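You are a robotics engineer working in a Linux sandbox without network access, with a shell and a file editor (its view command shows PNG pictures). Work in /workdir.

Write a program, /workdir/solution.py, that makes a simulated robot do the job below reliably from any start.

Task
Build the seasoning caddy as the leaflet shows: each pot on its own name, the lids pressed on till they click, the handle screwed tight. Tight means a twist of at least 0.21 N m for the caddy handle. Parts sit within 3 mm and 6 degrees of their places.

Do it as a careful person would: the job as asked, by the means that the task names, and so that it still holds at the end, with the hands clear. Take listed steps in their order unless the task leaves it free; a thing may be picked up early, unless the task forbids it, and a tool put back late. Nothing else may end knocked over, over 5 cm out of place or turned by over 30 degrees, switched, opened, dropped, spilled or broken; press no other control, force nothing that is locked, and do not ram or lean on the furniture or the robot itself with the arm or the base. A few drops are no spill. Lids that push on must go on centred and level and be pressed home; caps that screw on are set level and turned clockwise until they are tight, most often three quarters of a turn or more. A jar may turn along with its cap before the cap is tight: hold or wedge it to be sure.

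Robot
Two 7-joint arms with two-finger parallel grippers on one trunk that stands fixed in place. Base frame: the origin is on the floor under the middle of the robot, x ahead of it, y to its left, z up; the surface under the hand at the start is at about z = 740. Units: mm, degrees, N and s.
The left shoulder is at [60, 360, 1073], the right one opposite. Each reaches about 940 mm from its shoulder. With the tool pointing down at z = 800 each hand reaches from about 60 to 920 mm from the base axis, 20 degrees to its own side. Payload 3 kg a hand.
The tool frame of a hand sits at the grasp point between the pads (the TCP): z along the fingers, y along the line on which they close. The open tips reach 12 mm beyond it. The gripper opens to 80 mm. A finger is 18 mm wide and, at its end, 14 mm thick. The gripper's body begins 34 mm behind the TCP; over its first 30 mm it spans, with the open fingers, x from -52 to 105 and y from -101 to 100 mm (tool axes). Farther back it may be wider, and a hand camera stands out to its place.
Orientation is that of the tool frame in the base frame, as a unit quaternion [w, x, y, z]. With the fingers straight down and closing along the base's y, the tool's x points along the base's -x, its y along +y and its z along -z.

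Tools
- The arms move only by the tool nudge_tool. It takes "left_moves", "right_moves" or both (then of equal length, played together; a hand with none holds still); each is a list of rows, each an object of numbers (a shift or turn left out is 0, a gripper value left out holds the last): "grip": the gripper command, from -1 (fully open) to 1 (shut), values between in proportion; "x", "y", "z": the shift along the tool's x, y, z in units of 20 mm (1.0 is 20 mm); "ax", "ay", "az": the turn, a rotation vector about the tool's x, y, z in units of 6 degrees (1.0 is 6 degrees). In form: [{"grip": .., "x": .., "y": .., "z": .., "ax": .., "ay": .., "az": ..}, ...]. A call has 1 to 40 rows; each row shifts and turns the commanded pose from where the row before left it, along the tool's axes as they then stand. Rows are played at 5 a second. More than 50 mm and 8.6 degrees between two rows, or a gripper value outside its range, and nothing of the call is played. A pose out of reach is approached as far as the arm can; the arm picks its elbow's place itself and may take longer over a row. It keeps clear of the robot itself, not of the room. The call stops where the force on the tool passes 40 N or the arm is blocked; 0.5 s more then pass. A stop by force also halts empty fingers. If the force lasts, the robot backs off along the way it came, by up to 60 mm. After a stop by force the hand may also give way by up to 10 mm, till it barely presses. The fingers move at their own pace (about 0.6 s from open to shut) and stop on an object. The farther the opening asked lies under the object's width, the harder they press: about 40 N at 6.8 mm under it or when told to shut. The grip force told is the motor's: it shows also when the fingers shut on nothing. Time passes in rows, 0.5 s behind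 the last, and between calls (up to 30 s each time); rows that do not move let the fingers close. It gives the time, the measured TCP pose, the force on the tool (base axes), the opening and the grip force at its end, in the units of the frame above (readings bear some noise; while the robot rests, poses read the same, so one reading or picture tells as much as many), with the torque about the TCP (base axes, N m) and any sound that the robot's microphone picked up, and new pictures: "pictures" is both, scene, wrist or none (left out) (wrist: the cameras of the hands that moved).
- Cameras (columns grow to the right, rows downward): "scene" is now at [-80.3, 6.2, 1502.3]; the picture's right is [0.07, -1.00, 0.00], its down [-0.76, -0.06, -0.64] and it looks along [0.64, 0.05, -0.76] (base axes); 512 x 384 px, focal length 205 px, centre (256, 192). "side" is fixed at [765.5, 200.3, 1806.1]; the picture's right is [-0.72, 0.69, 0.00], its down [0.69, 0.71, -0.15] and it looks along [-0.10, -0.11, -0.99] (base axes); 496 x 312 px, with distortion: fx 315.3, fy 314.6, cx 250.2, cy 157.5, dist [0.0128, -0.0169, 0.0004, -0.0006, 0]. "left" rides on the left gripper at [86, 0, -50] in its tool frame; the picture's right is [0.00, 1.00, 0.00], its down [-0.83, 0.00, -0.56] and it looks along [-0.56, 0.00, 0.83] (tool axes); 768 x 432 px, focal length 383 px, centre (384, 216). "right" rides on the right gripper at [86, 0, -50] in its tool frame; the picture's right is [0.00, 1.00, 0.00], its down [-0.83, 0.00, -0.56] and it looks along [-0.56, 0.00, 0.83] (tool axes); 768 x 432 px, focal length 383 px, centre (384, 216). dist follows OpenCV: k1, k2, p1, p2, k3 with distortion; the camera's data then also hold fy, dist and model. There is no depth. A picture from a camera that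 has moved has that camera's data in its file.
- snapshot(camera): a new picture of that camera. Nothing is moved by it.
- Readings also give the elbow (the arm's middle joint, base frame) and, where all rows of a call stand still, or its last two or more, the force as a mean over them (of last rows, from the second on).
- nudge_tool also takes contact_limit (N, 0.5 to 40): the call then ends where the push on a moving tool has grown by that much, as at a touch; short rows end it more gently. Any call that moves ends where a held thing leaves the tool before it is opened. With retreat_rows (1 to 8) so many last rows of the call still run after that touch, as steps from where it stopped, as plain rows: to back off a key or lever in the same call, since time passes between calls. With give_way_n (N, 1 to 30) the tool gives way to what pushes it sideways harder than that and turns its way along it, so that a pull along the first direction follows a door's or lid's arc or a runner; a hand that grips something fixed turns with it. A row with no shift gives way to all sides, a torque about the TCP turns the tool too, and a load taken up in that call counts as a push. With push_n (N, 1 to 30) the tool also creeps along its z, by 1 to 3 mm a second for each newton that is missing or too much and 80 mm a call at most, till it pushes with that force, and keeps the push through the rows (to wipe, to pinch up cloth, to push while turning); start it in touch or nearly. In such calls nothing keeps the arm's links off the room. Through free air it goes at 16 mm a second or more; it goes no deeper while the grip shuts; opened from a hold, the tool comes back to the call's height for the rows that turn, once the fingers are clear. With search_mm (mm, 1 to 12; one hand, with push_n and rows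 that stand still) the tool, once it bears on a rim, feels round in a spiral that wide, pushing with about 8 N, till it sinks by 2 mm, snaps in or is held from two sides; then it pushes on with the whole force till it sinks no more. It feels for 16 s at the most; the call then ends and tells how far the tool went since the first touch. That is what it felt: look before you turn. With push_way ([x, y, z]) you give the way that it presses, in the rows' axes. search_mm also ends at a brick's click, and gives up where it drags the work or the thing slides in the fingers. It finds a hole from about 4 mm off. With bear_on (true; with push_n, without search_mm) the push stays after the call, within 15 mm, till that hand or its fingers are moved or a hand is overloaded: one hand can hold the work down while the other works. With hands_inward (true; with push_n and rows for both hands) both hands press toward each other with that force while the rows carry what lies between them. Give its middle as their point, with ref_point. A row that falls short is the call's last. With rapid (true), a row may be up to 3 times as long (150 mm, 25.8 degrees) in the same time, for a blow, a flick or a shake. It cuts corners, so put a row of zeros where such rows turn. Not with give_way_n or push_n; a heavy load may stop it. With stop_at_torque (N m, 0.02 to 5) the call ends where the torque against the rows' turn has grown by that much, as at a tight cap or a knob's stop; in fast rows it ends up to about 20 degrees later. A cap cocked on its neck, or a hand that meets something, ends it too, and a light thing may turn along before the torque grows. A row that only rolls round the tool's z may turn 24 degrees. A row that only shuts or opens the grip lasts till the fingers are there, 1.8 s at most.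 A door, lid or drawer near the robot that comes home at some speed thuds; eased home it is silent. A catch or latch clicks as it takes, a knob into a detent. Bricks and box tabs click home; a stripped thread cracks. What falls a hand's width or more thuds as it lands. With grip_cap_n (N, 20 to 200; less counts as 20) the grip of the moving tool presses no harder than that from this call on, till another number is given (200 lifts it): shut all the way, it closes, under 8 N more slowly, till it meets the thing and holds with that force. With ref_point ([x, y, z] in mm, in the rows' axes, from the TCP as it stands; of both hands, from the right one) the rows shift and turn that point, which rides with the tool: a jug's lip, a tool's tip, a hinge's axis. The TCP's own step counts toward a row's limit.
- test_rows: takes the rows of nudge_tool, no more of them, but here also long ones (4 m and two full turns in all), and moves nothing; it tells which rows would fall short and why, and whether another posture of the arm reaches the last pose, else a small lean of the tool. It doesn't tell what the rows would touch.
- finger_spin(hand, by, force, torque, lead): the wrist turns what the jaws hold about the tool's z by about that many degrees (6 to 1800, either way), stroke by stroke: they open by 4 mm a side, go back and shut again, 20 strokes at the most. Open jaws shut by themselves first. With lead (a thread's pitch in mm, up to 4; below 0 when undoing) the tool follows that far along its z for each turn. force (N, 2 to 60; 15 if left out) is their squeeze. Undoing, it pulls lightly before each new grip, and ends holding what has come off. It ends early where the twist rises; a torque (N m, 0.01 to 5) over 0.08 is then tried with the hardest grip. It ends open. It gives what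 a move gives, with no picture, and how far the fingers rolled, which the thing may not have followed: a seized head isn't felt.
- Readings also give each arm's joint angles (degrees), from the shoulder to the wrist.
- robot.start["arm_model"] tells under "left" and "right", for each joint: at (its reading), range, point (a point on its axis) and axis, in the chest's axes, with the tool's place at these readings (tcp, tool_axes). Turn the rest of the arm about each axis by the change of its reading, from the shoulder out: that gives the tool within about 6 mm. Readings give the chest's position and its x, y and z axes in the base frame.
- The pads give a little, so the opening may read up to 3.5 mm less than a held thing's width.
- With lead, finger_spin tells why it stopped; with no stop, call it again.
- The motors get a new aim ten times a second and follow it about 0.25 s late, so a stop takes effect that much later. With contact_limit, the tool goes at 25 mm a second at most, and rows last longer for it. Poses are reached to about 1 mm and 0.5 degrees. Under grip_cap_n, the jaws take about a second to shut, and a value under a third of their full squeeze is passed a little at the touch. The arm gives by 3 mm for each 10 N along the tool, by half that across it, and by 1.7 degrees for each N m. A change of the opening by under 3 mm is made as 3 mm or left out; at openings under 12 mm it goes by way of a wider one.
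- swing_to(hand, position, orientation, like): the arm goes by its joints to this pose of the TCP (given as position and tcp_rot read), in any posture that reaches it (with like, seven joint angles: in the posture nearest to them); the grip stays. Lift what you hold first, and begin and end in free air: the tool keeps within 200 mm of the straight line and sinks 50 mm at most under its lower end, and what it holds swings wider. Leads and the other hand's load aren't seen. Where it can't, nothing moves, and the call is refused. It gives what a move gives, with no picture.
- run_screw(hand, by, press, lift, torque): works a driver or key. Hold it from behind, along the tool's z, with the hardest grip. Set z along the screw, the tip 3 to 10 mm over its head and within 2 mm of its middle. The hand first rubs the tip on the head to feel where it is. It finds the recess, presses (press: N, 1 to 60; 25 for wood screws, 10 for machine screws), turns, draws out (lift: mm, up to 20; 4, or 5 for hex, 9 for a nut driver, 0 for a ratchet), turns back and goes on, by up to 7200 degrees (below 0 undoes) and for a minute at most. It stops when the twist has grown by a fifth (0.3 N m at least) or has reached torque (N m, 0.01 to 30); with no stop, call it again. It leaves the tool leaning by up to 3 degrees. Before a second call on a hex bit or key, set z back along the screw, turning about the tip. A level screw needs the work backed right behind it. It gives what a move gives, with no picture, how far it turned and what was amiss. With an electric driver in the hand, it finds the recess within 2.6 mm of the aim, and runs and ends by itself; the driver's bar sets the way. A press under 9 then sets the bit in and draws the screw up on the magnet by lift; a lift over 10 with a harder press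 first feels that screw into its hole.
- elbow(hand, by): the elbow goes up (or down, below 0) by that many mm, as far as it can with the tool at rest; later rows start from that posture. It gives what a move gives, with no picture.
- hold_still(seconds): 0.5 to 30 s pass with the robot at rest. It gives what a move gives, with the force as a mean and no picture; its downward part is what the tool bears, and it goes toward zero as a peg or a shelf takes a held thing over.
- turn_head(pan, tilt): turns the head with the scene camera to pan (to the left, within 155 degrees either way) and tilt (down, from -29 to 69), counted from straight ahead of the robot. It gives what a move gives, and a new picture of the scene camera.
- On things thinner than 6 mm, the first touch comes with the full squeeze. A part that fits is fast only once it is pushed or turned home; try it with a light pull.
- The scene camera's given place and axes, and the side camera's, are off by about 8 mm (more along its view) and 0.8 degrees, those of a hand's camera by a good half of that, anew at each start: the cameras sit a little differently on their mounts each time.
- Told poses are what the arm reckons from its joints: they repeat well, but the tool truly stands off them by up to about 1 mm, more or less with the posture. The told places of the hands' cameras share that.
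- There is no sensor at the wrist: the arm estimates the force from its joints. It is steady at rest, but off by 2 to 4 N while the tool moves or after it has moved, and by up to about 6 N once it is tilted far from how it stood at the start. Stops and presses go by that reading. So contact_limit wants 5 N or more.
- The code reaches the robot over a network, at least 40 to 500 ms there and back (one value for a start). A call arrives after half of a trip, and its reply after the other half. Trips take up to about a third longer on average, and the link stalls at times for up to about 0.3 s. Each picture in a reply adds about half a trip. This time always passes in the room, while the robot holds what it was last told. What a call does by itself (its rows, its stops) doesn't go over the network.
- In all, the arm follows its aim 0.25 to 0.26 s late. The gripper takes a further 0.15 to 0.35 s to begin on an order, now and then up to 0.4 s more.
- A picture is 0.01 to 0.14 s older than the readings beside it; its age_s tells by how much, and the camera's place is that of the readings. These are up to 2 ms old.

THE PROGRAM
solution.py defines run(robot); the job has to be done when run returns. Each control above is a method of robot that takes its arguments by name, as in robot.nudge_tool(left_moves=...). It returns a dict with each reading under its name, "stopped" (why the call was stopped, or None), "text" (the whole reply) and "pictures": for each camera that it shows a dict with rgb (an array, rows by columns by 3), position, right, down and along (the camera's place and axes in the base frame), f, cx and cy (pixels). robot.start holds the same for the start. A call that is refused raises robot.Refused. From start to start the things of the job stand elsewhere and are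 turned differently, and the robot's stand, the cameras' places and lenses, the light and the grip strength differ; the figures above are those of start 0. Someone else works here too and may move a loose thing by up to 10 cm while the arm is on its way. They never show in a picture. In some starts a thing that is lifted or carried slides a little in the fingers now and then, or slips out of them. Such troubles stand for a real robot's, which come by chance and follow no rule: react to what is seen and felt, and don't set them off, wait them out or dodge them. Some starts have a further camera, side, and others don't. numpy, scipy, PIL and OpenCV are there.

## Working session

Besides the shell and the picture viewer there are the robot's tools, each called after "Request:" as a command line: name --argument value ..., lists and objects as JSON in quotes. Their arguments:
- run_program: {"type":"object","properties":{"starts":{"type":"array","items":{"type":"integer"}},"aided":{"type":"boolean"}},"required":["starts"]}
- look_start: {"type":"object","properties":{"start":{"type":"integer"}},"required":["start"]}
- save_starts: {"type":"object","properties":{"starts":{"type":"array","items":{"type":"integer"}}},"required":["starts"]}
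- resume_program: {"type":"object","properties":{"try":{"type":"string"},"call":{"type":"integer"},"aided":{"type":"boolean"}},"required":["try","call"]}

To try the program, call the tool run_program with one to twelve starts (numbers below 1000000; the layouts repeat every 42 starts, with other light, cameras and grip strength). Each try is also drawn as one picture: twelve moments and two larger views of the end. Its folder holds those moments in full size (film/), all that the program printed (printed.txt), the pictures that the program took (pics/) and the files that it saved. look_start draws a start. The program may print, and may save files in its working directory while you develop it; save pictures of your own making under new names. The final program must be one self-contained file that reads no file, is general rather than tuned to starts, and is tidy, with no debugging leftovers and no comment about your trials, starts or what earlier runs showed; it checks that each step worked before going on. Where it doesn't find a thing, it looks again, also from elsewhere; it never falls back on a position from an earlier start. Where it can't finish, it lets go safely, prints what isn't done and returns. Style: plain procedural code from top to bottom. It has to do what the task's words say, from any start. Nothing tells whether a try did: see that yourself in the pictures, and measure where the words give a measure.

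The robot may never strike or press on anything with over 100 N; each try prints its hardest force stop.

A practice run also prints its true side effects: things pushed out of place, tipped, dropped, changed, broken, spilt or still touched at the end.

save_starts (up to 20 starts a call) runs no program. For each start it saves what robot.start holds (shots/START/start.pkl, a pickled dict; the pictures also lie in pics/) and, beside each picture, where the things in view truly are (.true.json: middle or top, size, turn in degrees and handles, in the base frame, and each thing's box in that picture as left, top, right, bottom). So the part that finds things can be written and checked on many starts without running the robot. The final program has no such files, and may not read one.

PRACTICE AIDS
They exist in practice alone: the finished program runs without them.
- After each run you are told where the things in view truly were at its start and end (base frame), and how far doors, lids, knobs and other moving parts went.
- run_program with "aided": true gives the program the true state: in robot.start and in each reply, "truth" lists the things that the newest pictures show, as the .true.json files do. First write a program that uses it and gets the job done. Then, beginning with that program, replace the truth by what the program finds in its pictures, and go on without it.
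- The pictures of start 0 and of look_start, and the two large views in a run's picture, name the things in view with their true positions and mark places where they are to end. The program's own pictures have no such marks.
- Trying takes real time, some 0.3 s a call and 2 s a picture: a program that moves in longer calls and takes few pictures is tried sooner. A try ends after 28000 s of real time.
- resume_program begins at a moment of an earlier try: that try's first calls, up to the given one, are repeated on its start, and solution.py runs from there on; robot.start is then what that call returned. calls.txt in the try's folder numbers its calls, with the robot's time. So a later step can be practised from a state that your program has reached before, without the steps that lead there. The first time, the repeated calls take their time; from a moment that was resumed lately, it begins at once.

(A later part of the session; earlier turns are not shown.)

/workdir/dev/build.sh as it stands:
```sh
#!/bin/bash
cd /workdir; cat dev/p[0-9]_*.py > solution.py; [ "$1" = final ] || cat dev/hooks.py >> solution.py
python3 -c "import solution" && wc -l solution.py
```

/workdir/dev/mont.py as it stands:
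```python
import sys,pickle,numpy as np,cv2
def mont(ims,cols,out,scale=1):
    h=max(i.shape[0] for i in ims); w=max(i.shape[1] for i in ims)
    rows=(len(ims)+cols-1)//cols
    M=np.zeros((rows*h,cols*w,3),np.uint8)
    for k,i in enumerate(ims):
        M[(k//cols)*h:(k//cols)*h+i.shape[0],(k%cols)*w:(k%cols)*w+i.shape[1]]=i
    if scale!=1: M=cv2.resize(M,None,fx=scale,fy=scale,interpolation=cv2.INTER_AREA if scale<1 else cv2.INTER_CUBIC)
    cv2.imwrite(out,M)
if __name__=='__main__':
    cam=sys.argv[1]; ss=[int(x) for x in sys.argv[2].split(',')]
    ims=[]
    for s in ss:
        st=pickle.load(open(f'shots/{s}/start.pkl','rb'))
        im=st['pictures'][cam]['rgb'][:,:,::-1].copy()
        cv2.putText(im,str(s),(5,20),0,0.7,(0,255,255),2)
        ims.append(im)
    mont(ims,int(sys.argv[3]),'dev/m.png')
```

```bash
cd /workdir/dev; cat hooks.py; cat vt.py; cat ed.py; cat x2.py; cat slides.py
```

```text
# ================================================================ debugging hooks
import pickle as _pk, time as _tm, traceback as _tb
np.set_printoptions(precision=1, suppress=True, linewidth=220)
_LOG = []; _depth = [0]; _T = {}
_OUT = []
def _p(*a): _OUT.append(' '.join(map(str, [f"{link['readings'].get('time_s', 0):6.0f}", ' ' * _depth[0], *a])))
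def _p0(*a): print(f"{link['readings'].get('time_s', 0):6.0f}", ' ' * _depth[0], *a)
def _fmt(a):
    if isinstance(a, np.ndarray) and a.shape == (4, 4): return f"<{a[:3,3]} y{heading(a[:2,0]):.1f} t{tilt(a):.1f}>"
    if isinstance(a, (tuple, list)): return '(' + ' '.join(_fmt(x) for x in a[:7]) + ')'
    if isinstance(a, dict): return '{}'
    if isinstance(a, (float, np.floating)): return f'{a:.2f}'
    return str(a)
def _wrap(n, enter=True):
    f = globals()[n]
    def g(*a, **k):
        if enter: _p('>', n, *map(_fmt, a))
        _depth[0] += 1
        try: r = f(*a, **k)
        finally: _depth[0] -= 1
        _p('<', n, *([] if enter else map(_fmt, a[:1])), '=', _fmt(r)); return r
    globals()[n] = g
for _n in 'survey fit_part pick insert set_down press_home screw_tight pass_on'.split():
    if _n in globals(): _wrap(_n)
for _n in 'calibrate lower sits_in_place locate stroke swing find_base find_plate find_pot find_lid find_lying_handle find_standing_handle find_leaflet find_caddy find_lying_pot'.split():
    if _n in globals(): _wrap(_n, False)
def _truth(name, near):
    k = {'plate': 'well plate'}.get(name, 'lid' if 'lid' in name else name.split()[0])
    c = [t for t in _T.get('now') or [] if k in t['name']]
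    return min(c, key=lambda t: np.linalg.norm(np.array(t['centre']) - near)) if c else None
_measure = measure
def measure(name, guess, views, scene, spread, *a, **k):
    T, q = _measure(name, guess, views, scene, spread, *a, **k)
    c = transform(T, np.array([0, 0, {'base': 26, 'plate': 1.5, 'pot': 35, 'lid': 14, 'handle': 58.5}[kind(name)]]))
    t = _truth(name, c); h = views[0]['hand']; held = arms[h]['held'] and arms[h]['held'][0] == name
    _p('measure', 'HELD' if held else '', name, f"#{views[0]['id']} q{q:.2f} step", step_between(guess, T), 'at', c, f'tilt {tilt(T):.1f}',
       *(['truth-est', t['centre'] - c, 'tilt', t['tilt']] if t else []))
    _LOG.append(dict(type='measure', name=name, guess=guess, views=[v['id'] for v in views], scene=dict(scene), spread=spread, args=a, kw=k, T=T, q=q, held=bool(held), truth=t, corr=arms[h]['correction']))
    return T, q
_VIEWS = []
def look(hand):
    r = link['robot'].snapshot(camera=hand); p = r['pictures'][hand]; _T['now'] = r.get('truth')
    v = make_view(hand, p, tool(hand), reading(hand, 'finger_gap')); v['id'] = len(_VIEWS)
    _VIEWS.append(dict(hand=hand, picture={k: (cv2.imencode('.jpg', x, [1, 97, cv2.IMWRITE_JPEG_SAMPLING_FACTOR, cv2.IMWRITE_JPEG_SAMPLING_FACTOR_444])[1] if k == 'rgb' else x) for k, x in p.items()}, tool=v['tool'], gap=v['gap'], truth=r.get('truth'), table=arms[hand]['table colour'], things=dict(things), done=set(done), held=arms[hand]['held'] and tuple(arms[hand]['held']), corr=arms[hand]['correction']))
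    if arms[hand]['held']:
        n, H, _ = arms[hand]['held']; c = transform(v['tool'] @ H, np.array([0, 0, {'plate': 1.5, 'pot': 35, 'lid': 14, 'handle': 58.5}[kind(n)]])); t = _truth(n, c)
        if t: _p('inhand truth-model (tool axes)', v['tool'][:3, :3].T @ (t['centre'] - c), 'tilt', t['tilt'])
    return v
_command = command; _N = [0]
def command(control, **a):
    r = _command(control, **a); h = 'left' if 'left_moves' in a else 'right'
    rows = a.get(h + '_moves', [{}])
    h = a.get('hand', h)
    if 'right wall' in things:
        gap = r['right_elbow'][1] - things['right wall'][1, 3] - 100
        if gap < _T.get('elbow', 1e9): _T['elbow'] = gap
    if r['stopped']: r2 = r['stopped']; r2 = 'touch' if 'changed by as much' in r2 else r2
    if r['stopped'] and r2 != 'touch' and 'torque' not in r2: _T.setdefault('odd', []).append(f"{r['time_s']:.0f} {r2[15:90]}")
    extra = {k: v for k, v in r.items() if not k.startswith(('stops so', 'hardest', 'left_', 'right_', 'time', 'chest', 'head ', 'left joints', 'right joints', 'text', 'pictures', 'truth', 'stopped'))}
    if r['stopped'] or extra or 'grip' in rows[0] or len(a) > 1 or abs(r[h + '_contact_force'][2]) > 6:
        _p('  .', h[0], len(rows), rows[0].get('grip', ''), {k: v for k, v in a.items() if 'moves' not in k and k not in ('position', 'orientation', 'like')} or '', np.array(r[h + '_position']), 'F', r[h + '_contact_force'], 'M', r[h + '_moment'][2], 'gap', r[h + '_finger_gap'], r[h + '_finger_force'], (r['stopped'] and r2 or '')[:110], extra or '')
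    return r
_run = run
def run(robot):
    t = _tm.process_time()
    try: _run(robot)
    except Exception: print(_tb.format_exc())
    open('trace.txt', 'w').write('\n'.join(_OUT) + '\n')
    _pk.dump(dict(log=_LOG, views=_VIEWS), open('dbg.pkl', 'wb'))
    print('cpu', round(_tm.process_time() - t), 'views', len(_VIEWS), 'time', link['readings']['time_s'], 'done', len(done), 'elbow', round(_T.get('elbow', 0)), 'surveys', seen.get('count'), *_T.get('odd', [])[:3])
import sys,time
sys.path.insert(0,'/workdir/dev')
import glob
for f in sorted(glob.glob('/workdir/dev/p[0-9]_*.py')): exec(compile(open(f).read(),f,'exec'))
from data import *
from mont import mont
np.set_printoptions(precision=2,suppress=True,linewidth=170)
def reset():
    arms.clear(); things.clear(); done.clear(); seen.clear()
    for h in SIDE: arms[h]={'correction':np.eye(4),'held':None}
def V(p):
    h=p['cam']; r=p['read']; q=r[h+'_tcp_rot']; T=np.eye(4); T[:3,:3]=Rotation.from_quat([*q[1:],q[0]]).as_matrix(); T[:3,3]=r[h+'_position']
    v=make_view(h,p,T,r[h+'_finger_gap']); v['rgb']=p['rgb']; return v
def truth_scene(th):
    S={};k=0
    for t in th:
        n=t['name'];c=t['centre']
        if 'base' in n: S['base']=pose((c[0],c[1],740),t['yaw'])
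        elif 'well' in n: S['plate']=pose((c[0],c[1],c[2]-1),t['yaw'])
        elif 'lid' in n: k+=1; S['lid %d'%k]=pose((c[0],c[1],c[2]-14))
        elif n.endswith('pot'): S[n.split()[0]+' pot']=pose((c[0],c[1],c[2]-35))
    return S
def draw(v,items,scene={},zoom=None,text='',size=380):
    im=v['rgb'][:,:,::-1].copy(); K=4; px=[]
    for n,T,col in items:
        P,o,c=outline(n,T,v,scene); px.append((project(v,transform(T,P)),col))
    al=np.vstack([p for p,c in px])
    if len(al)==0: al=np.array([[0,0],[767,431.]])
    c=(al.min(0)+al.max(0))/2; s=size/(np.ptp(al,axis=0).max()+40)
    M=np.array([[-s,0,size/2+s*c[0]],[0,-s,size/2+s*c[1]]]); im=cv2.warpAffine(im,M,(size,size),flags=cv2.INTER_CUBIC)
    for p,col in px:
        for q in p@M[:,:2].T+M[:,2]: cv2.circle(im,tuple((q*16).astype(int)),16,col,-1,cv2.LINE_AA,4)
    cv2.putText(im,text,(3,14),0,.45,(0,255,255),1); return im
def calib(views,base):
    h=views[0]['hand']; arms[h]['correction']=np.eye(4); obs=[]
    for v in views:
        T,q=measure('base',base,[v],{},[8,8,8,2,2,4],12); obs.append((v['told'],np.linalg.inv(v['told'])@T,q))
    def res(x):
        B=base@pose((x[6],x[7],0),x[8])
        return np.concatenate([step_between(B,t@small_step(x[:6])@o)*[1,1,1,2,2,3] for t,o,q in obs]+[x[:6]/[20,20,20,2,2,2]])
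    o=least_squares(res,np.zeros(9)); arms[h]['correction']=small_step(o.x[:6])
    return o.x,base@pose((o.x[6],o.x[7],0),o.x[8]),o.fun[:-6].reshape(-1,6),[q for _,_,q in obs]
def load(run):
    D=pickle.load(open(f'/workdir/runs/{run}/dbg.pkl','rb')); return D
def W(D,i,corr=None):
    d=D['views'][i]; p=dict(d['picture']); p['rgb']=cv2.imdecode(p['rgb'],1); h=d['hand']
    arms[h]['table colour']=d['table']; arms[h]['correction']=d['corr'] if corr is None else corr
    v=make_view(h,p,d['tool'],d['gap']); v['rgb']=p['rgb']; v['id']=i; return v
def use(D,ids):
    seen.update(views=[W(D,i) for i in ids],pixels={},layers={})
    for h in SIDE: arms[h]['correction']=[d['corr'] for d in D['views'] if d['hand']==h][-1]
COL=dict(table=(60,60,120),grey=(220,220,220),green=(0,200,0),yellow=(0,220,255),red=(0,0,255),wood=(200,60,0))
def mapimg(z): return sum(layer(c,z)[...,None]*np.array(v) for c,v in COL.items()).astype(np.uint8)[::-1,::-1].copy()
import glob
def rep(old,new,count=1):
    hits=[f for f in sorted(glob.glob('/workdir/dev/p[0-9]_*.py'))+['/workdir/dev/hooks.py'] if old in open(f).read()]
    assert hits,('not found',old[:80])
    s=open(hits[0]).read(); assert count==0 or s.count(old)==count,('count',s.count(old),old[:80])
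    open(hits[0],'w').write(s.replace(old,new))
def fn(name,new):
    """replace a whole top-level function"""
    import re
    for f in sorted(glob.glob('/workdir/dev/p[0-9]_*.py')):
        s=open(f).read(); m=re.search(r'^def '+name+r'\(.*?(?=^\n\n\S|\Z)',s,re.S|re.M)
        if m:
            new=new.strip('\n')
            open(f,'w').write(s[:m.start()]+(new+'\n' if new else '')+(s[m.end():] if new else s[m.end():].lstrip('\n'))); return
    raise KeyError(name)

def _run(robot):
    link.update(robot=robot, readings=robot.start, clicks=0)
    for hand in SIDE: arms[hand] = {"aim": tool(hand), "correction": np.eye(4), "held": None, "parked": False}
    get_bearings()
    for name, tip, h in (("chilli pot", 38, 60), ("herb pot", 38, 60), ("peanut pot", 0, 90), ("lid 1", 0, 85), ("lid 2", 25, 85), ("lid 3", 38, 85), ("lid 4", 12, 120)):
        ways = carries(name, [things[name]], (0,))
        if not ways or not take_hold(name, ways[0]): continue
        hand = ways[0].hand; rise(hand, h)
        move(hand, arms[hand]["aim"] @ small_step(np.array([0, 0, 0, tip * 0.5, tip, 0])))
        let_go(hand, 80); rise(hand, 60); _p0(name, [(t['centre'], t['tilt']) for t in (look(hand), _T['now'])[1] if name.split()[0] in t['name']])
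        things.pop(name)
    photograph_table(0); photograph_table(1)
import sys,glob,pickle,numpy as np
np.set_printoptions(precision=1,suppress=True)
for d in sorted(glob.glob('/workdir/runs/'+sys.argv[1]+'*/dbg.pkl')):
    D=pickle.load(open(d,'rb')); last=None; n=0
    for i,v in enumerate(D['views']):
        if not v['held'] or not v['truth']: last=None; continue
        name=v['held'][0]; k={'plate':'well plate'}.get(name,'lid' if 'lid' in name else name.split()[0])
        c=[t for t in v['truth'] if k in t['name']]
        if not c: continue
        t=min(c,key=lambda t:np.linalg.norm(np.array(t['centre'])-v['tool'][:3,3]))
        p=v['tool'][:3,:3].T@(np.array(t['centre'])-v['tool'][:3,3])
        if last is not None and last[0]==name:
            n+=1
            if abs(p-last[1]).max()>1.7 or abs(t['tilt']-last[2])>=2: print(d.split('/')[-2],i,name,'moved',p-last[1],'tilt',last[2],t['tilt'])
        last=name,p,t['tilt']
    print(d.split('/')[-2],'pairs',n)
```

```bash
cd /workdir; dev/build.sh; grep -n "lid 3\|lid 4\|chilli" runs/022_start13/trace.txt | head -40; cat runs/022_start13/printed.txt; cat runs/022_start5/printed.txt
```

```text
1319 solution.py
20:    70  < find_pot chilli pot = (1.04 <[380. 180. 740.] y0.0 t0.0>)
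33:    95   measure  chilli pot #16 q0.09 step [-2.1  4.2 -0.   0.   0.   0. ] at [375.3 180.3 775. ] tilt 0.0 truth-est [49.7 20.7  0. ] tilt 0
70:   231   measure  lid 3 #25 q1.00 step [-0.3  0.3 -0.6  0.   0.   0. ] at [482.2 115.2 753.4] tilt 0.0 truth-est [-1.2 -0.2  0.6] tilt 0
   129  herb pot [([692.0, 303.0, 767.0], 90)]
   163  peanut pot [([517.0, 220.0, 775.0], 0)]
   190  lid 1 [([481.0, 115.0, 754.0], 0), ([637.0, 352.0, 754.0], 0), ([931.0, -324.0, 754.0], 0), ([770.0, -342.0, 754.0], 0)]
   219  lid 2 [([481.0, 115.0, 754.0], 0), ([598.0, 321.0, 754.0], 0), ([931.0, -324.0, 754.0], 0), ([770.0, -342.0, 754.0], 0)]
cpu 19 views 42 time 309.4 done 0 elbow 176 surveys 3
   129  chilli pot [([613.0, 486.0, 767.0], 90)]
   160  herb pot [([722.0, 489.0, 767.0], 90)]
   205  lid 1 [([497.0, 227.0, 754.0], 0), ([475.0, 140.0, 754.0], 0), ([748.0, -348.0, 754.0], 0), ([753.0, -236.0, 754.0], 0)]
   230  lid 2 [([496.0, 190.0, 754.0], 0), ([474.0, 137.0, 754.0], 0), ([748.0, -348.0, 754.0], 0), ([753.0, -236.0, 754.0], 0)]
   258  lid 3 [([496.0, 190.0, 754.0], 0), ([474.0, 137.0, 754.0], 0), ([748.0, -348.0, 754.0], 0), ([704.0, -277.0, 754.0], 0)]
cpu 19 views 43 time 380.1 done 0 elbow 74 surveys 3
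```

Request:
run_program --starts '[23,9,15,0,29,20]' --aided true

```text
start 23: the program ran to its end; ended at 1160 s after 748 calls; force stops 0; side effects: none; picture: runs/023_start23/film.png
truly, at the start (base frame, mm): caddy base middle [801.0, 42.0, 766.0], turned -84.0 degrees; caddy well plate middle [684.0, -168.0, 755.0], turned -89.0 degrees; chilli seasoning pot middle [607.0, 78.0, 775.0], turned -10.0 degrees; sugar seasoning pot middle [757.0, 261.0, 775.0], turned 80.0 degrees; peanut seasoning pot middle [716.0, 437.0, 775.0], turned 157.0 degrees; herb seasoning pot middle [640.0, 180.0, 775.0], turned 88.0 degrees; seasoning pot lid middle [511.0, 29.0, 754.0], turned 148.0 degrees; seasoning pot lid middle [831.0, 362.0, 754.0], turned -48.0 degrees; seasoning pot lid middle [607.0, -22.0, 754.0], turned -22.0 degrees; seasoning pot lid middle [848.0, -231.0, 754.0], turned 159.0 degrees; caddy handle middle [799.0, -276.0, 754.0], turned 94.0 degrees; wooden plate rest middle [684.0, -168.0, 747.0], turned -89.0 degrees; wooden peg stand middle [715.0, -350.0, 751.0], turned -71.0 degrees
truly, at the end (base frame, mm): caddy base middle [802.0, 41.0, 766.0], turned -84.0 degrees; caddy well plate middle [802.0, 41.0, 777.0], turned -84.0 degrees; chilli seasoning pot middle [757.0, 79.0, 782.0], turned -19.0 degrees; sugar seasoning pot middle [765.0, -4.0, 782.0], turned 145.0 degrees; peanut seasoning pot middle [840.0, 86.0, 782.0], turned -152.0 degrees; herb seasoning pot middle [849.0, 3.0, 782.0], turned -85.0 degrees; seasoning pot lid middle [849.0, 3.0, 824.0], turned -11.0 degrees; seasoning pot lid middle [840.0, 86.0, 824.0], turned -72.0 degrees; seasoning pot lid middle [765.0, -4.0, 824.0], turned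 -31.0 degrees; seasoning pot lid middle [757.0, 79.0, 824.0], turned 135.0 degrees; caddy handle middle [802.0, 41.0, 839.0], turned 129.0 degrees
Not done: handle
cpu 119 views 140 time 1160.2 done 9 elbow 147 surveys 10

start 9: the program ran to its end; ended at 523 s after 231 calls; force stops 0; side effects: none; picture: runs/023_start9/film.png
truly, at the start (base frame, mm): caddy base middle [791.0, -71.0, 766.0], turned 86.0 degrees; caddy well plate middle [429.0, -151.0, 741.0], turned 124.0 degrees; chilli seasoning pot middle [617.0, 401.0, 775.0], turned 154.0 degrees; sugar seasoning pot middle [788.0, 80.0, 775.0], turned 52.0 degrees; peanut seasoning pot middle [549.0, 239.0, 775.0], turned -68.0 degrees; herb seasoning pot middle [630.0, -8.0, 775.0], turned -70.0 degrees; seasoning pot lid middle [768.0, 185.0, 754.0], turned 141.0 degrees; seasoning pot lid middle [655.0, 225.0, 754.0], turned -83.0 degrees; seasoning pot lid middle [885.0, -421.0, 754.0], turned -81.0 degrees; seasoning pot lid middle [623.0, -99.0, 754.0], turned 4.0 degrees; caddy handle middle [779.0, -231.0, 754.0], turned 10.0 degrees; wooden plate rest middle [680.0, -270.0, 747.0], turned -90.0 degrees; wooden peg stand middle [670.0, -405.0, 751.0], turned -90.0 degrees
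truly, at the end (base frame, mm): caddy base middle [791.0, -71.0, 766.0], turned 86.0 degrees; caddy well plate middle [429.0, -151.0, 741.0], turned 124.0 degrees; chilli seasoning pot middle [617.0, 401.0, 775.0], turned 154.0 degrees; sugar seasoning pot middle [788.0, 80.0, 775.0], turned 52.0 degrees; peanut seasoning pot middle [549.0, 239.0, 775.0], turned -68.0 degrees; herb seasoning pot middle [630.0, -8.0, 775.0], turned -70.0 degrees; seasoning pot lid middle [768.0, 185.0, 754.0], turned 141.0 degrees; seasoning pot lid middle [655.0, 225.0, 754.0], turned -83.0 degrees; seasoning pot lid middle [885.0, -421.0, 754.0], turned -81.0 degrees; seasoning pot lid middle [623.0, -99.0, 754.0], turned 4.0 degrees; caddy handle middle [779.0, -231.0, 754.0], turned 10.0 degrees; wooden peg stand middle [670.0, -405.0, 751.0], turned -90.0 degrees
Not done: plate, herb pot, peanut pot, chilli pot, sugar pot, lid 1, lid 2, lid 3, lid 4, handle
cpu 99 views 88 time 522.4 done 0 elbow 262 surveys 10

start 15: the program ran to its end; ended at 399 s after 244 calls; force stops 0; side effects: none; picture: runs/023_start15/film.png
truly, at the start (base frame, mm): caddy base middle [784.0, -78.0, 766.0], turned 75.0 degrees; caddy well plate middle [482.0, -283.0, 741.0], turned 73.0 degrees; chilli seasoning pot middle [851.0, 302.0, 775.0], turned -73.0 degrees; sugar seasoning pot middle [671.0, 82.0, 775.0], turned -24.0 degrees; peanut seasoning pot middle [581.0, 87.0, 775.0], turned -4.0 degrees; herb seasoning pot middle [471.0, 95.0, 775.0], turned -133.0 degrees; seasoning pot lid middle [609.0, 357.0, 754.0], turned 98.0 degrees; seasoning pot lid middle [658.0, 203.0, 754.0], turned -101.0 degrees; seasoning pot lid middle [839.0, -257.0, 754.0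], turned -77.0 degrees; seasoning pot lid middle [929.0, -376.0, 754.0], turned -104.0 degrees; caddy handle middle [778.0, -413.0, 754.0], turned 24.0 degrees
truly, at the end (base frame, mm): caddy base middle [784.0, -78.0, 766.0], turned 75.0 degrees; caddy well plate middle [482.0, -283.0, 741.0], turned 73.0 degrees; chilli seasoning pot middle [851.0, 302.0, 775.0], turned -73.0 degrees; sugar seasoning pot middle [671.0, 82.0, 775.0], turned -24.0 degrees; peanut seasoning pot middle [581.0, 87.0, 775.0], turned -4.0 degrees; herb seasoning pot middle [471.0, 95.0, 775.0], turned -133.0 degrees; seasoning pot lid middle [609.0, 357.0, 754.0], turned 98.0 degrees; seasoning pot lid middle [658.0, 203.0, 754.0], turned -101.0 degrees; seasoning pot lid middle [839.0, -257.0, 754.0], turned -77.0 degrees; seasoning pot lid middle [929.0, -376.0, 754.0], turned -104.0 degrees; caddy handle middle [778.0, -413.0, 754.0], turned 24.0 degrees; wooden peg stand middle [670.0, -455.0, 751.0], turned -90.0 degrees
Not done: plate, herb pot, peanut pot, chilli pot, sugar pot, lid 1, lid 2, lid 3, lid 4, handle
cpu 98 views 88 time 398.9 done 0 elbow 284 surveys 10

start 0: the program ran to its end; ended at 838 s after 479 calls; force stops 0; side effects: none; picture: runs/023_start0/film.png
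truly, at the start (base frame, mm): caddy base middle [723.0, 199.0, 766.0], turned 13.0 degrees; caddy well plate middle [530.0, -132.0, 755.0], turned -103.0 degrees; chilli seasoning pot middle [541.0, 440.0, 775.0], turned -150.0 degrees; sugar seasoning pot middle [791.0, 414.0, 775.0], turned 5.0 degrees; peanut seasoning pot middle [513.0, 175.0, 775.0], turned -124.0 degrees; herb seasoning pot middle [694.0, 454.0, 775.0], turned 140.0 degrees; seasoning pot lid middle [517.0, 303.0, 754.0], turned 15.0 degrees; seasoning pot lid middle [487.0, 38.0, 754.0], turned 6.0 degrees; seasoning pot lid middle [703.0, -332.0, 754.0], turned 89.0 degrees; seasoning pot lid middle [713.0, -170.0, 754.0], turned 39.0 degrees; caddy handle middle [387.0, -83.0, 754.0], turned 106.0 degrees; wooden plate rest middle [538.0, -164.0, 747.0], turned -89.0 degrees; wooden peg stand middle [620.0, -305.0, 751.0], turned -90.0 degrees; caddy leaflet middle [947.0, 98.0, 873.0], turned -89.0 degrees
truly, at the end (base frame, mm): caddy base middle [722.0, 198.0, 766.0], turned 13.0 degrees; caddy well plate middle [722.0, 199.0, 777.0], turned -167.0 degrees; chilli seasoning pot middle [690.0, 149.0, 782.0], turned -166.0 degrees; sugar seasoning pot middle [771.0, 167.0, 782.0], turned -12.0 degrees; peanut seasoning pot middle [672.0, 231.0, 782.0], turned -141.0 degrees; herb seasoning pot middle [754.0, 250.0, 782.0], turned 63.0 degrees; seasoning pot lid middle [754.0, 250.0, 824.0], turned 13.0 degrees; seasoning pot lid middle [771.0, 167.0, 824.0], turned 19.0 degrees; seasoning pot lid middle [672.0, 231.0, 824.0], turned -48.0 degrees; seasoning pot lid middle [690.0, 149.0, 824.0], turned -22.0 degrees; caddy handle middle [722.0, 198.0, 841.0], turned -76.0 degrees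; wooden peg stand middle [620.0, -305.0, 751.0], turned -90.0 degrees; wooden plate rest middle [539.0, -163.0, 747.0], turned -89.0 degrees
The caddy is built.
cpu 59 views 85 time 837.6 done 10 elbow 44 surveys 4 254 1 (left hand): the held thing left the tool; the commanded pose is now the

start 29: the program ran to its end; ended at 1319 s after 715 calls; force stops 0; side effects: none; picture: runs/023_start29/film.png
truly, at the start (base frame, mm): caddy base middle [478.0, 32.0, 766.0], turned 90.0 degrees; caddy well plate middle [587.0, -284.0, 755.0], turned -86.0 degrees; chilli seasoning pot middle [766.0, -95.0, 775.0], turned 71.0 degrees; sugar seasoning pot middle [699.0, 236.0, 775.0], turned -110.0 degrees; peanut seasoning pot middle [445.0, -139.0, 775.0], turned -123.0 degrees; herb seasoning pot middle [660.0, -40.0, 775.0], turned 147.0 degrees; seasoning pot lid middle [692.0, 351.0, 754.0], turned -75.0 degrees; seasoning pot lid middle [682.0, 96.0, 754.0], turned -32.0 degrees; seasoning pot lid middle [728.0, -199.0, 754.0], turned -66.0 degrees; seasoning pot lid middle [593.0, -128.0, 754.0], turned -75.0 degrees; caddy handle middle [459.0, -257.0, 762.0], turned -171.0 degrees; wooden plate rest middle [587.0, -284.0, 747.0], turned -86.0 degrees; wooden peg stand middle [620.0, -455.0, 751.0], turned -90.0 degrees
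truly, at the end (base frame, mm): caddy base middle [479.0, 32.0, 766.0], turned 90.0 degrees; caddy well plate middle [479.0, 32.0, 777.0], turned -90.0 degrees; chilli seasoning pot middle [521.0, -10.0, 782.0], turned 71.0 degrees; sugar seasoning pot middle [521.0, 75.0, 782.0], turned -171.0 degrees; peanut seasoning pot middle [437.0, -11.0, 782.0], turned -94.0 degrees; herb seasoning pot middle [438.0, 74.0, 782.0], turned -109.0 degrees; seasoning pot lid middle [438.0, 74.0, 824.0], turned -106.0 degrees; seasoning pot lid middle [521.0, -10.0, 824.0], turned -51.0 degrees; seasoning pot lid middle [521.0, 75.0, 824.0], turned -36.0 degrees; seasoning pot lid middle [437.0, -11.0, 824.0], turned -105.0 degrees; caddy handle middle [479.0, 32.0, 841.0], turned -147.0 degrees; wooden plate rest middle [586.0, -283.0, 747.0], turned -87.0 degrees; wooden peg stand middle [620.0, -455.0, 751.0], turned -90.0 degrees
The caddy is built.
cpu 106 views 130 time 1318.7 done 10 elbow 288 surveys 8

start 20: the program ran to its end; ended at 652 s after 404 calls; force stops 0; side effects: none; picture: runs/023_start20/film.png
truly, at the start (base frame, mm): caddy base middle [670.0, 80.0, 766.0], turned -90.0 degrees; caddy well plate middle [815.0, -266.0, 741.0], turned 10.0 degrees; chilli seasoning pot middle [848.0, 369.0, 775.0], turned -102.0 degrees; sugar seasoning pot middle [604.0, 296.0, 775.0], turned -114.0 degrees; peanut seasoning pot middle [498.0, 27.0, 775.0], turned -65.0 degrees; herb seasoning pot middle [718.0, 258.0, 775.0], turned 30.0 degrees; seasoning pot lid middle [690.0, 341.0, 754.0], turned 84.0 degrees; seasoning pot lid middle [479.0, 139.0, 754.0], turned 47.0 degrees; seasoning pot lid middle [790.0, -100.0, 754.0],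 turned 19.0 degrees; seasoning pot lid middle [801.0, 7.0, 754.0], turned -164.0 degrees; caddy handle middle [612.0, -17.0, 754.0], turned -89.0 degrees; wooden plate rest middle [607.0, -174.0, 747.0], turned -100.0 degrees; wooden peg stand middle [620.0, -305.0, 751.0], turned -90.0 degrees
truly, at the end (base frame, mm): caddy base middle [670.0, 80.0, 766.0], turned -90.0 degrees; caddy well plate middle [670.0, 81.0, 777.0], turned 90.0 degrees; chilli seasoning pot middle [824.0, 462.0, 767.0], turned -165.0 degrees; sugar seasoning pot middle [628.0, 39.0, 782.0], turned -130.0 degrees; peanut seasoning pot middle [712.0, 124.0, 782.0], turned -50.0 degrees; herb seasoning pot middle [712.0, 40.0, 782.0], turned 1.0 degrees; seasoning pot lid middle [690.0, 341.0, 754.0], turned 84.0 degrees; seasoning pot lid middle [479.0, 139.0, 754.0], turned 47.0 degrees; seasoning pot lid middle [785.0, -91.0, 754.0], turned 15.0 degrees; seasoning pot lid middle [801.0, 7.0, 754.0], turned -164.0 degrees; caddy handle middle [612.0, -19.0, 754.0], turned -89.0 degrees; wooden peg stand middle [620.0, -305.0, 751.0], turned -90.0 degrees; wooden plate rest middle [607.0, -174.0, 747.0], turned -100.0 degrees
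Not done: chilli pot, lid 1, lid 2, lid 3, lid 4, handle
cpu 93 views 116 time 651.5 done 4 elbow 132 surveys 11 114 10 (right hand): the held thing left the tool; the commanded pose is now th 303 1 (left hand): the held thing left the tool; the commanded pose is now the
```

```bash
cd /workdir; grep -n "handle" runs/023_start23/trace.txt | head -70 | cut -c1-220
```

```text
24:    70  < find_lying_handle {} = (1.01 <[ 862. -275.  752.] y180.0 t87.7>)
25:    70  < find_standing_handle {} = (0.61 <[ 720.  -237.5  740. ] y0.0 t0.0>)
321:   561   < find_lying_handle {} = (1.02 <[ 862. -275.  752.] y180.0 t87.7>)
322:   561   < find_standing_handle {} = (0.49 <[885.  -47.5 740. ] y0.0 t0.0>)
324:   561  > fit_part handle
325:   561   > pass_on handle ((84.49 right (60 10 30) -78 180.00 <[540.   0. 740.] y0.0 t0.0> 105) (84.70 right (60 10 30) -78 180.00 <[540.   0. 740.] y0.0 t0.0> 315) (86.02 right (60 10 30) -78 180.00 <[540. -80. 740.
326:   561    > pick handle (84.49 right (60 10 30) -78 180.00 <[540.   0. 740.] y0.0 t0.0> 105)
328:   581      measure  handle #64 q0.72 step [-1.5 -1.2  1.4 -0.9  1.2 -0. ] at [ 802.2 -275.3  754.2] tilt 86.5 truth-est [-3.2 -0.7 -0.2] tilt 87
343:   617  > fit_part handle
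344:   617   > pick handle (22.75 left (103 31 48) 12 225 <[803.3  42.1 779. ] y-84.4 t0.0> 60)
348:   634     measure  handle #66 q0.96 step [-1.8 -0.3 -1.2  0.  -0.1  0. ] at [541.1   1.6 797.3] tilt 0.1 truth-est [-1.1  0.4  0.7] tilt 0
354:   647    measure HELD handle #67 q0.90 step [ 2.   0.3  0.4 -0.2 -1.7 -0. ] at [541.1   1.7 822.8] tilt 1.9 truth-est [-1.1  0.3  1.2] tilt 0
356:   647   > insert left handle 60
358:   652    measure HELD handle #68 q0.62 step [ 2.  -1.4  0.  -0.1  0.1 -0. ] at [805.   39.9 912.4] tilt 0.2 truth-est [-2.   0.1  1.6] tilt 2
429:   848    measure  handle #69 q0.76 step [-0.2  0.7  0.1  0.7 -0.3 -0. ] at [803.7  41.  837.6] tilt 0.7 truth-est [-1.7  0.   1.4] tilt 0
436:   876   < find_lying_handle {} = (0.69 <[726.1   4.1 752. ] y-85.0 t87.7>)
437:   876   < find_standing_handle {} = (0.44 <[985.  312.5 740. ] y0.0 t0.0>)
439:   876  > fit_part handle
440:   876   > pass_on handle ((129.64 right (103 31 48) -78 168.00 <[540.   0. 740.] y0.0 t0.0> 330) (129.67 right (103 31 48) -78 168.00 <[540.   0. 740.] y0.0 t0.0> 105) (131.32 right (103 31 48) -78 168.00 <[580.  60
441:   876    > pick handle (129.64 right (103 31 48) -78 168.00 <[540.   0. 740.] y0.0 t0.0> 330)
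443:   893      measure  handle #78 q0.30 step [-7.7  0.2 -2.3  2.5  1.6  0. ] at [732.  -51.9 747.8] tilt 86.7 truth-est [70.  92.9 91.2] tilt 0
454:   925   < find_lying_handle {} = (0.72 <[845.5 714.8 752. ] y170.0 t87.7>)
455:   925   < find_standing_handle {} = (0.44 <[975.  312.5 740. ] y0.0 t0.0>)
457:   925  > fit_part handle
458:   925   > pass_on handle ()
467:   960   < find_lying_handle {} = (0.70 <[819.1 718.6 752. ] y175.0 t87.7>)
468:   960   < find_standing_handle {} = (0.50 <[885.  -47.5 740. ] y0.0 t0.0>)
470:   960  > fit_part handle
471:   960   > pass_on handle ()
478:   990   < find_lying_handle {} = (0.68 <[726.1   4.1 752. ] y-85.0 t87.7>)
479:   990   < find_standing_handle {} = (0.44 <[987.5 315.  740. ] y0.0 t0.0>)
481:   990  > fit_part handle
482:   990   > pass_on handle ((128.18 right (103 31 48) -78 168.00 <[540.   0. 740.] y0.0 t0.0> 330) (128.20 right (103 31 48) -78 168.00 <[540.   0. 740.] y0.0 t0.0> 105) (129.77 right (103 31 48) -78 168.00 <[540. -80
483:   990    > pick handle (128.18 right (103 31 48) -78 168.00 <[540.   0. 740.] y0.0 t0.0> 330)
485:  1008      measure  handle #104 q0.30 step [-9.4 -0.3 -1.3  1.4  4.3  0. ] at [731.8 -52.8 749. ] tilt 83.8 truth-est [70.2 93.8 90. ] tilt 0
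494:  1034   < find_lying_handle {} = (0.72 <[844.1 721.1 752. ] y175.0 t87.7>)
495:  1034   < find_standing_handle {} = (0.42 <[977.5 312.5 740. ] y0.0 t0.0>)
497:  1034  > fit_part handle
498:  1034   > pass_on handle ()
507:  1072   < find_lying_handle {} = (0.71 <[814.1 718.6 752. ] y175.0 t87.7>)
508:  1072   < find_standing_handle {} = (0.50 <[885.  -47.5 740. ] y0.0 t0.0>)
510:  1072  > fit_part handle
511:  1072   > pass_on handle ()
520:  1108   < find_lying_handle {} = (0.68 <[730.   2. 752.] y-90.0 t87.7>)
521:  1108   < find_standing_handle {} = (0.45 <[985.  312.5 740. ] y0.0 t0.0>)
523:  1108  > fit_part handle
524:  1108   > pass_on handle ((134.27 right (103 31 48) -78 180.00 <[540.   0. 740.] y0.0 t0.0> 330) (134.29 right (103 31 48) -78 180.00 <[540.   0. 740.] y0.0 t0.0> 105) (135.94 right (103 31 48) -78 180.00 <[580.  60
525:  1108    > pick handle (134.27 right (103 31 48) -78 180.00 <[540.   0. 740.] y0.0 t0.0> 330)
527:  1128      measure  handle #130 q0.27 step [-8.8  2.5 -4.3  1.5  5.5 -0. ] at [729. -52. 751.] tilt 82.2 truth-est [73. 93. 88.] tilt 0
536:  1154   < find_lying_handle {} = (0.72 <[844.1 721.1 752. ] y175.0 t87.7>)
537:  1154   < find_standing_handle {} = (0.43 <[977.5 312.5 740. ] y0.0 t0.0>)
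```

```bash
cd /workdir; sed -n 28,70p runs/023_start9/trace.txt | cut -c1-220; echo; sed -n 28,60p runs/023_start15/trace.txt | cut -c1-220
```

```text
    93   < pass_on = False
    93  < fit_part = False
    93  > survey
   102     . l 1 -1.0  [689.1 -11.1 904.8] F [0.6, -1.0, 1.5] M -0.15 gap 79.9 0.0  
   106      . l 1  {'hand': 'left'} [689.1 -11.1 990.4] F [-0.3, 0.1, 1.6] M 0.05 gap 79.9 0.0  
   106   < swing left = None
   126     . r 1 -1.0  [ 400.6 -400.3 1075.3] F [2.1, -0.2, -1.5] M -0.17 gap 79.9 0.1  
   146   measure  base #16 q0.97 step [-0.4 -0.4  0.  -0.   0.   0.3] at [791.1 -71.1 766. ] tilt 0.0 truth-est [-0.1  0.1 -0. ] tilt 0
   146   < find_plate {} = (0.98 <[ 430. -150.  740.] y35.0 t0.0>)
   146   < find_pot herb pot = (0.95 <[630.   -7.5 740. ] y0.0 t0.0>)
   146   < find_pot peanut pot = (0.99 <[550. 240. 740.] y0.0 t0.0>)
   146   < find_pot chilli pot = (0.90 <[617.5 402.5 740. ] y0.0 t0.0>)
   146   < find_pot sugar pot = (0.86 <[787.5  80.  740. ] y0.0 t0.0>)
   146   < find_lid {} = (0.98 <[767.5 185.  740. ] y0.0 t0.0>)
   146   < find_lid {} = (0.98 <[655. 225. 740.] y0.0 t0.0>)
   146   < find_lid {} = (0.97 <[ 622.5 -100.   740. ] y0.0 t0.0>)
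   146   < find_lid {} = (0.95 <[ 885. -420.  740.] y0.0 t0.0>)
   146   < find_lying_handle {} = (0.97 <[ 783.9 -173.4  752. ] y-95.0 t87.7>)
   146   < find_standing_handle {} = (0.43 <[ 887.5 -142.5  740. ] y0.0 t0.0>)
   146  < survey = None
   146  > fit_part plate
   146   > pass_on plate ()
   146   < pass_on = False
   146  < fit_part = False
   146  > survey
   156     . r 1 -1.0  [ 365.1 -333.7 1076. ] F [0.5, -1.8, 0.8] M -0.08 gap 79.9 0.1  
   172     . l 1 -1.0  [ 400.4  400.9 1075.2] F [0.3, 0.2, 1.1] M -0.05 gap 79.9 0.1  
   177      . l 1  {'hand': 'left'} [ 400.3  399.4 1075.1] F [0.3, 0.9, 0.1] M 0.12 gap 79.9 0.0  
   177   < swing left = None
   191   measure  base #24 q0.98 step [-0.  -0.   0.  -0.   0.  -0.1] at [791.1 -71.1 766. ] tilt 0.0 truth-est [-0.1  0.1 -0. ] tilt 0
   191   < find_plate {} = (0.93 <[ 430. -150.  740.] y35.0 t0.0>)
   191   < find_pot herb pot = (0.96 <[630.   -7.5 740. ] y0.0 t0.0>)
   191   < find_pot peanut pot = (1.02 <[547.5 240.  740. ] y0.0 t0.0>)
   191   < find_pot chilli pot = (0.89 <[617.5 402.5 740. ] y0.0 t0.0>)
   191   < find_pot sugar pot = (0.87 <[787.5  80.  740. ] y0.0 t0.0>)
   191   < find_lid {} = (0.98 <[767.5 185.  740. ] y0.0 t0.0>)
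   191   < find_lid {} = (0.98 <[655. 225. 740.] y0.0 t0.0>)
   191   < find_lid {} = (0.97 <[622.5 -97.5 740. ] y0.0 t0.0>)
   191   < find_lid {} = (0.96 <[ 885. -420.  740.] y0.0 t0.0>)
   191   < find_lying_handle {} = (0.98 <[ 786.4 -170.9  752. ] y-95.0 t87.7>)
   191   < find_standing_handle {} = (0.43 <[ 985.  -247.5  740. ] y0.0 t0.0>)
   191  < survey = None
   191  > fit_part plate

    72  > fit_part plate
    72   > pass_on plate ()
    72   < pass_on = False
    72  < fit_part = False
    72  > survey
    80     . l 1 -1.0  [684.3 -18.  904.9] F [0.1, 0.1, 0.1] M 0.06 gap 80.0 0.0  
    83      . l 1  {'hand': 'left'} [685.1 -18.  990.6] F [0.3, 0.4, -0.1] M -0.11 gap 80.0 0.0  
    83   < swing left = None
    96     . r 1 -1.0  [ 400.5 -399.5 1075.4] F [1.8, 0.6, -1.4] M 0.1 gap 80.0 0.0  
    99      . r 1  {'hand': 'right'} [ 400.4 -399.3 1075.3] F [1.6, 0.2, -0.1] M 0.2 gap 80.0 0.1  
    99   < swing right = None
   110   measure  base #16 q0.95 step [ 0.1 -0.1 -0.  -0.  -0.  -0.2] at [784.5 -78.1 766. ] tilt 0.0 truth-est [-0.5  0.1  0. ] tilt 0
   110   < find_plate {} = (0.97 <[ 482.5 -282.5  740. ] y75.0 t0.0>)
   110   < find_pot herb pot = (1.07 <[472.5  95.  740. ] y0.0 t0.0>)
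   110   < find_pot peanut pot = (0.97 <[582.5  87.5 740. ] y0.0 t0.0>)
   110   < find_pot chilli pot = (0.78 <[855.  302.5 740. ] y0.0 t0.0>)
   110   < find_pot sugar pot = (0.94 <[672.5  82.5 740. ] y0.0 t0.0>)
   110   < find_lid {} = (0.98 <[610. 355. 740.] y0.0 t0.0>)
   110   < find_lid {} = (0.97 <[660.  202.5 740. ] y0.0 t0.0>)
   110   < find_lid {} = (0.97 <[ 840.  -257.5  740. ] y0.0 t0.0>)
   110   < find_lid {} = (0.94 <[ 927.5 -375.   740. ] y0.0 t0.0>)
   110   < find_lying_handle {} = (1.02 <[ 757.6 -359.2  752. ] y-70.0 t87.7>)
   110   < find_standing_handle {} = (0.48 <[1037.5  155.   740. ] y0.0 t0.0>)
   110  < survey = None
   110  > fit_part plate
   110   > pass_on plate ()
   110   < pass_on = False
   110  < fit_part = False
   110  > survey
   120     . r 1 -1.0  [ 365.5 -335.4 1075.1] F [1.1, 0.7, -1.9] M 0.13 gap 80.0 0.0  
   130     . l 1 -1.0  [ 400.1  400.3 1075.6] F [-0.7, 0.4, -0.6] M 0.01 gap 80.0 0.0  
   132      . r 1  {'hand': 'right'} [ 444.8 -299.9 1075.1] F [0.4, 0.5, -1.4] M 0.04 gap 80.0 0.1  
   132   < swing right = None
```

```bash
cd /workdir; sed -n 356,431p runs/023_start23/trace.txt | cut -c1-200 | awk 'NR<16 || NR>58'; echo; echo START0; grep -n "fit_part handle" runs/023_start0/trace.txt; tail -45 runs/023_start0/trace.txt | cut -c1-200
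```

```text
   647   > insert left handle 60
   652    inhand truth-model (tool axes) [-0.5 -2.1 -1.6] tilt 2
   652    measure HELD handle #68 q0.62 step [ 2.  -1.4  0.  -0.1  0.1 -0. ] at [805.   39.9 912.4] tilt 0.2 truth-est [-2.   0.1  1.6] tilt 2
   652    measure  plate #68 q1.00 step [ 1.6  0.1 -0.   0.   0.   0.3] at [803.6  40.6 777.5] tilt 0.0 truth-est [-1.6  0.4 -0.5] tilt 0
   659       . l 11  {'contact_limit': 6} [801.8  42.  884.6] F [-4.8, -0.5, -0.6] M -0.06 gap 31.1 37.9 touch 
   659    < lower left = 2.99
   659   < insert = True
   659   > screw_tight left
   660       . l 1 -0.10000000000000009  [803.2  42.  884.9] F [-0.9, -0.4, 1.4] M 0.01 gap 44.2 0.1  
   666       . l 1 1.0 {'grip_cap_n': 25} [803.3  42.2 884.8] F [-1.6, 2.5, 0.3] M -0.11 gap 31.1 22.3  
   670       . l 12  {'stop_at_torque': 0.22} [802.6  40.5 884.7] F [-7.1, 1.8, -0.1] M -0.1 gap 31.1 22.4  
   670    < stroke left = (70.27 False)
   672       . l 1 -0.10000000000000009  [802.5  40.5 884.8] F [-1.8, -0.5, -0.2] M -0.13 gap 44.2 0.1  
   678       . l 1 1.0 {'grip_cap_n': 25} [803.7  42.3 884.7] F [-1.3, 2.2, -0.7] M -0.04 gap 31.1 23.2  
   681       . l 12  {'stop_at_torque': 0.22} [803.   40.2 884.8] F [-1.4, -0.1, 0.3] M -0.19 gap 31.1 22.6  
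   806       . l 12  {'stop_at_torque': 0.22} [803.3  40.7 882.6] F [-1.1, -0.1, 0.1] M -0.01 gap 31.1 23.1 stopped in row 9 (left hand): the torque grew by the amount asked; the commanded pose is now
   806    < stroke left = (44.88 True)
   807       . l 1 -0.10000000000000009  [803.3  40.6 882.7] F [-0.9, -1.8, -0.1] M -0.03 gap 44.2 0.1  
   813       . l 1 1.0 {'grip_cap_n': 31} [803.2  42.1 882.6] F [-2.3, 1.6, -0.5] M -0.08 gap 31.4 30.3  
   822       . l 40  {'stop_at_torque': 0.32} [803.2  41.3 882.6] F [-2.6, 3.3, -0.3] M -0.02 gap 31.4 29.6  
   824       . l 3  {'stop_at_torque': 0.32} [803.2  41.2 882.6] F [-2.9, 2.4, -0.5] M -0.06 gap 31.4 29.7  
   824    < stroke left = (29.54 False)
   825       . l 1 -0.10000000000000009  [803.2  41.2 882.7] F [-1.0, -0.8, -0.9] M -0.07 gap 44.2 0.1  
   830       . l 1 1.0 {'grip_cap_n': 38} [803.1  42.  882.3] F [-2.7, 1.9, 0.4] M -0.19 gap 31.1 38.4  
   843       . l 40  {'stop_at_torque': 0.32} [803.   41.6 882.3] F [-2.6, 1.7, 0.4] M -0.03 gap 31.1 38.0  
   844       . l 3  {'stop_at_torque': 0.32} [803.   41.5 882.3] F [-1.3, 3.0, 0.1] M -0.03 gap 31.1 37.5  
   844    < stroke left = (29.78 False)
   844   < screw_tight = False
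   845     . l 1 -0.050000000000000044  [802.9  40.4 882.4] F [-0.6, -0.6, -0.2] M -0.02 gap 42.0 0.1  
   848    measure  plate #69 q0.89 step [ 0.2  0.1 -0.   0.   0.  -0.2] at [803.7  40.4 777.5] tilt 0.0 truth-est [-1.7  0.6 -0.5] tilt 0
   848    measure  handle #69 q0.76 step [-0.2  0.7  0.1  0.7 -0.3 -0. ] at [803.7  41.  837.6] tilt 0.7 truth-est [-1.7  0.   1.4] tilt 0
   848   < sits_in_place {} = True
   848  < fit_part = False

START0
326:   652  > fit_part handle
335:   684  > fit_part handle
356:   752  > fit_part handle
   728    < pick = True
   728    > set_down left <[540.   0. 740.] y0.0 t0.0> 210
   736        . l 1  {'hand': 'left'} [539.8  -0.4 990. ] F [1.6, 1.7, 1.6] M 0.88 gap 31.0 40.1  
   736     < swing left = None
   746       . l 11  {'contact_limit': 6} [539.8  -0.6 842.1] F [2.3, 2.2, 2.4] M 0.79 gap 31.0 39.9 touch 
   748       . l 1 0.125  [540.1  -0.7 842.8] F [2.0, 1.4, 2.2] M 0.74 gap 34.8 0.0  
   750       . l 1 -0.25  [540.1  -0.7 842.8] F [2.1, 1.5, 2.2] M 0.72 gap 49.9 0.0  
   752    < set_down = True
   752   < pass_on = True
   752  < fit_part = True
   752  > fit_part handle
   752   > pick handle (1.24 left (103 31 48) 0 330 <[721.3 199.8 779. ] y12.9 t0.0> 330)
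   753      . l 1 -0.19999999999999996 {'grip_cap_n': 200} [540.3  -0.  888.1] F [1.8, 2.8, 1.4] M 0.9 gap 47.0 0.0  
   760        . l 1  {'hand': 'left'} [540.4  -0.4 990.1] F [1.7, -0.2, 0.0] M 0.36 gap 47.0 0.1  
   760     < swing left = None
   762     measure  handle #81 q1.00 step [ 2.1  5.9 -1.   0.  -0.1 -0. ] at [544.6   4.1 797.5] tilt 0.1 truth-est [ 0.4 -2.1  0.5] tilt 0
   764    < locate left = True
   770      . l 14  {'contact_limit': 7} [544.    4.3 852.2] F [0.9, 0.3, 0.9] M 0.33 gap 47.0 0.1  
   773      . l 9  {'contact_limit': 5} [544.4   3.8 841.9] F [0.3, -0.6, -0.2] M 0.16 gap 47.0 0.0  
   775      . l 1 1.0  [544.2   4.1 841.9] F [0.3, -0.3, -0.4] M 0.21 gap 31.3 40.6  
   777    inhand truth-model (tool axes) [-0.9 -1.  -0.9] tilt 1
   777    measure HELD handle #82 q0.94 step [ 1.   0.4 -0.4 -0.6 -0.6 -0. ] at [545.7   5.  822.7] tilt 1.2 truth-est [-0.7 -2.   1.3] tilt 1
   777   < pick = True
   777   > insert left handle 330
   782    inhand truth-model (tool axes) [ 0.  -1.2 -1.8] tilt 1
   782    measure HELD handle #83 q0.69 step [ 0.4  0.5 -0.3  0.1 -0.1  0. ] at [722.8 199.4 911.9] tilt 0.3 truth-est [-0.8 -1.4  2.1] tilt 1
   782    measure  plate #83 q1.00 step [ 0.9  0.4 -0.   0.   0.  -0.2] at [722.1 200.3 777.5] tilt 0.0 truth-est [-0.1 -1.3 -0.5] tilt 0
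   790       . l 11  {'contact_limit': 6} [720.6 198.8 884.9] F [0.5, 0.1, 0.1] M 0.27 gap 31.3 39.6 touch 
   790    < lower left = 2.32
   790   < insert = True
   790   > screw_tight left
   792       . l 1 -0.10000000000000009  [721.7 199.  884.9] F [0.5, 0.1, 0.2] M 0.13 gap 44.1 0.0  
   799       . l 1 1.0 {'grip_cap_n': 25} [722.1 200.4 884.1] F [1.9, -0.2, -0.4] M 0.26 gap 31.3 23.9  
   805       . l 29  {'stop_at_torque': 0.22} [723.1 197.6 883.9] F [1.7, -0.5, -0.4] M 0.25 gap 31.3 23.6 stopped in row 17 (left hand): the torque grew by the amount asked; the commanded pose is now
   805    < stroke left = (94.20 True)
   806       . l 1 -0.10000000000000009  [723.1 197.6 884. ] F [1.1, -0.3, -0.4] M 0.26 gap 44.4 0.1  
   813       . l 1 1.0 {'grip_cap_n': 31} [722.5 198.8 884.2] F [0.6, -3.3, -0.3] M 0.13 gap 31.3 27.8  
   823       . l 40  {'stop_at_torque': 0.32} [722.5 198.3 884.1] F [0.4, 0.0, 0.1] M 0.4 gap 31.3 28.3 stopped in row 33 (left hand): the torque grew by the amount asked; the commanded pose is now th
   823    < stroke left = (22.20 True)
   827   < screw_tight = True
   829     . l 1 -0.050000000000000044  [722.5 198.2 884.1] F [0.7, 0.5, -0.9] M 0.23 gap 42.3 0.1  
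   832    measure  plate #84 q0.94 step [-0.1 -0.  -0.   0.  -0.   0.1] at [722.  200.3 777.5] tilt 0.0 truth-est [ 0.  -1.3 -0.5] tilt 0
   832    measure  handle #84 q0.78 step [ 0.4 -0.8  2.4 -0.3 -0.4 -0. ] at [722.1 199.8 839.9] tilt 0.5 truth-est [-0.1 -1.8  1.1] tilt 0
   832   < sits_in_place {} = True
   832  < fit_part = True
```

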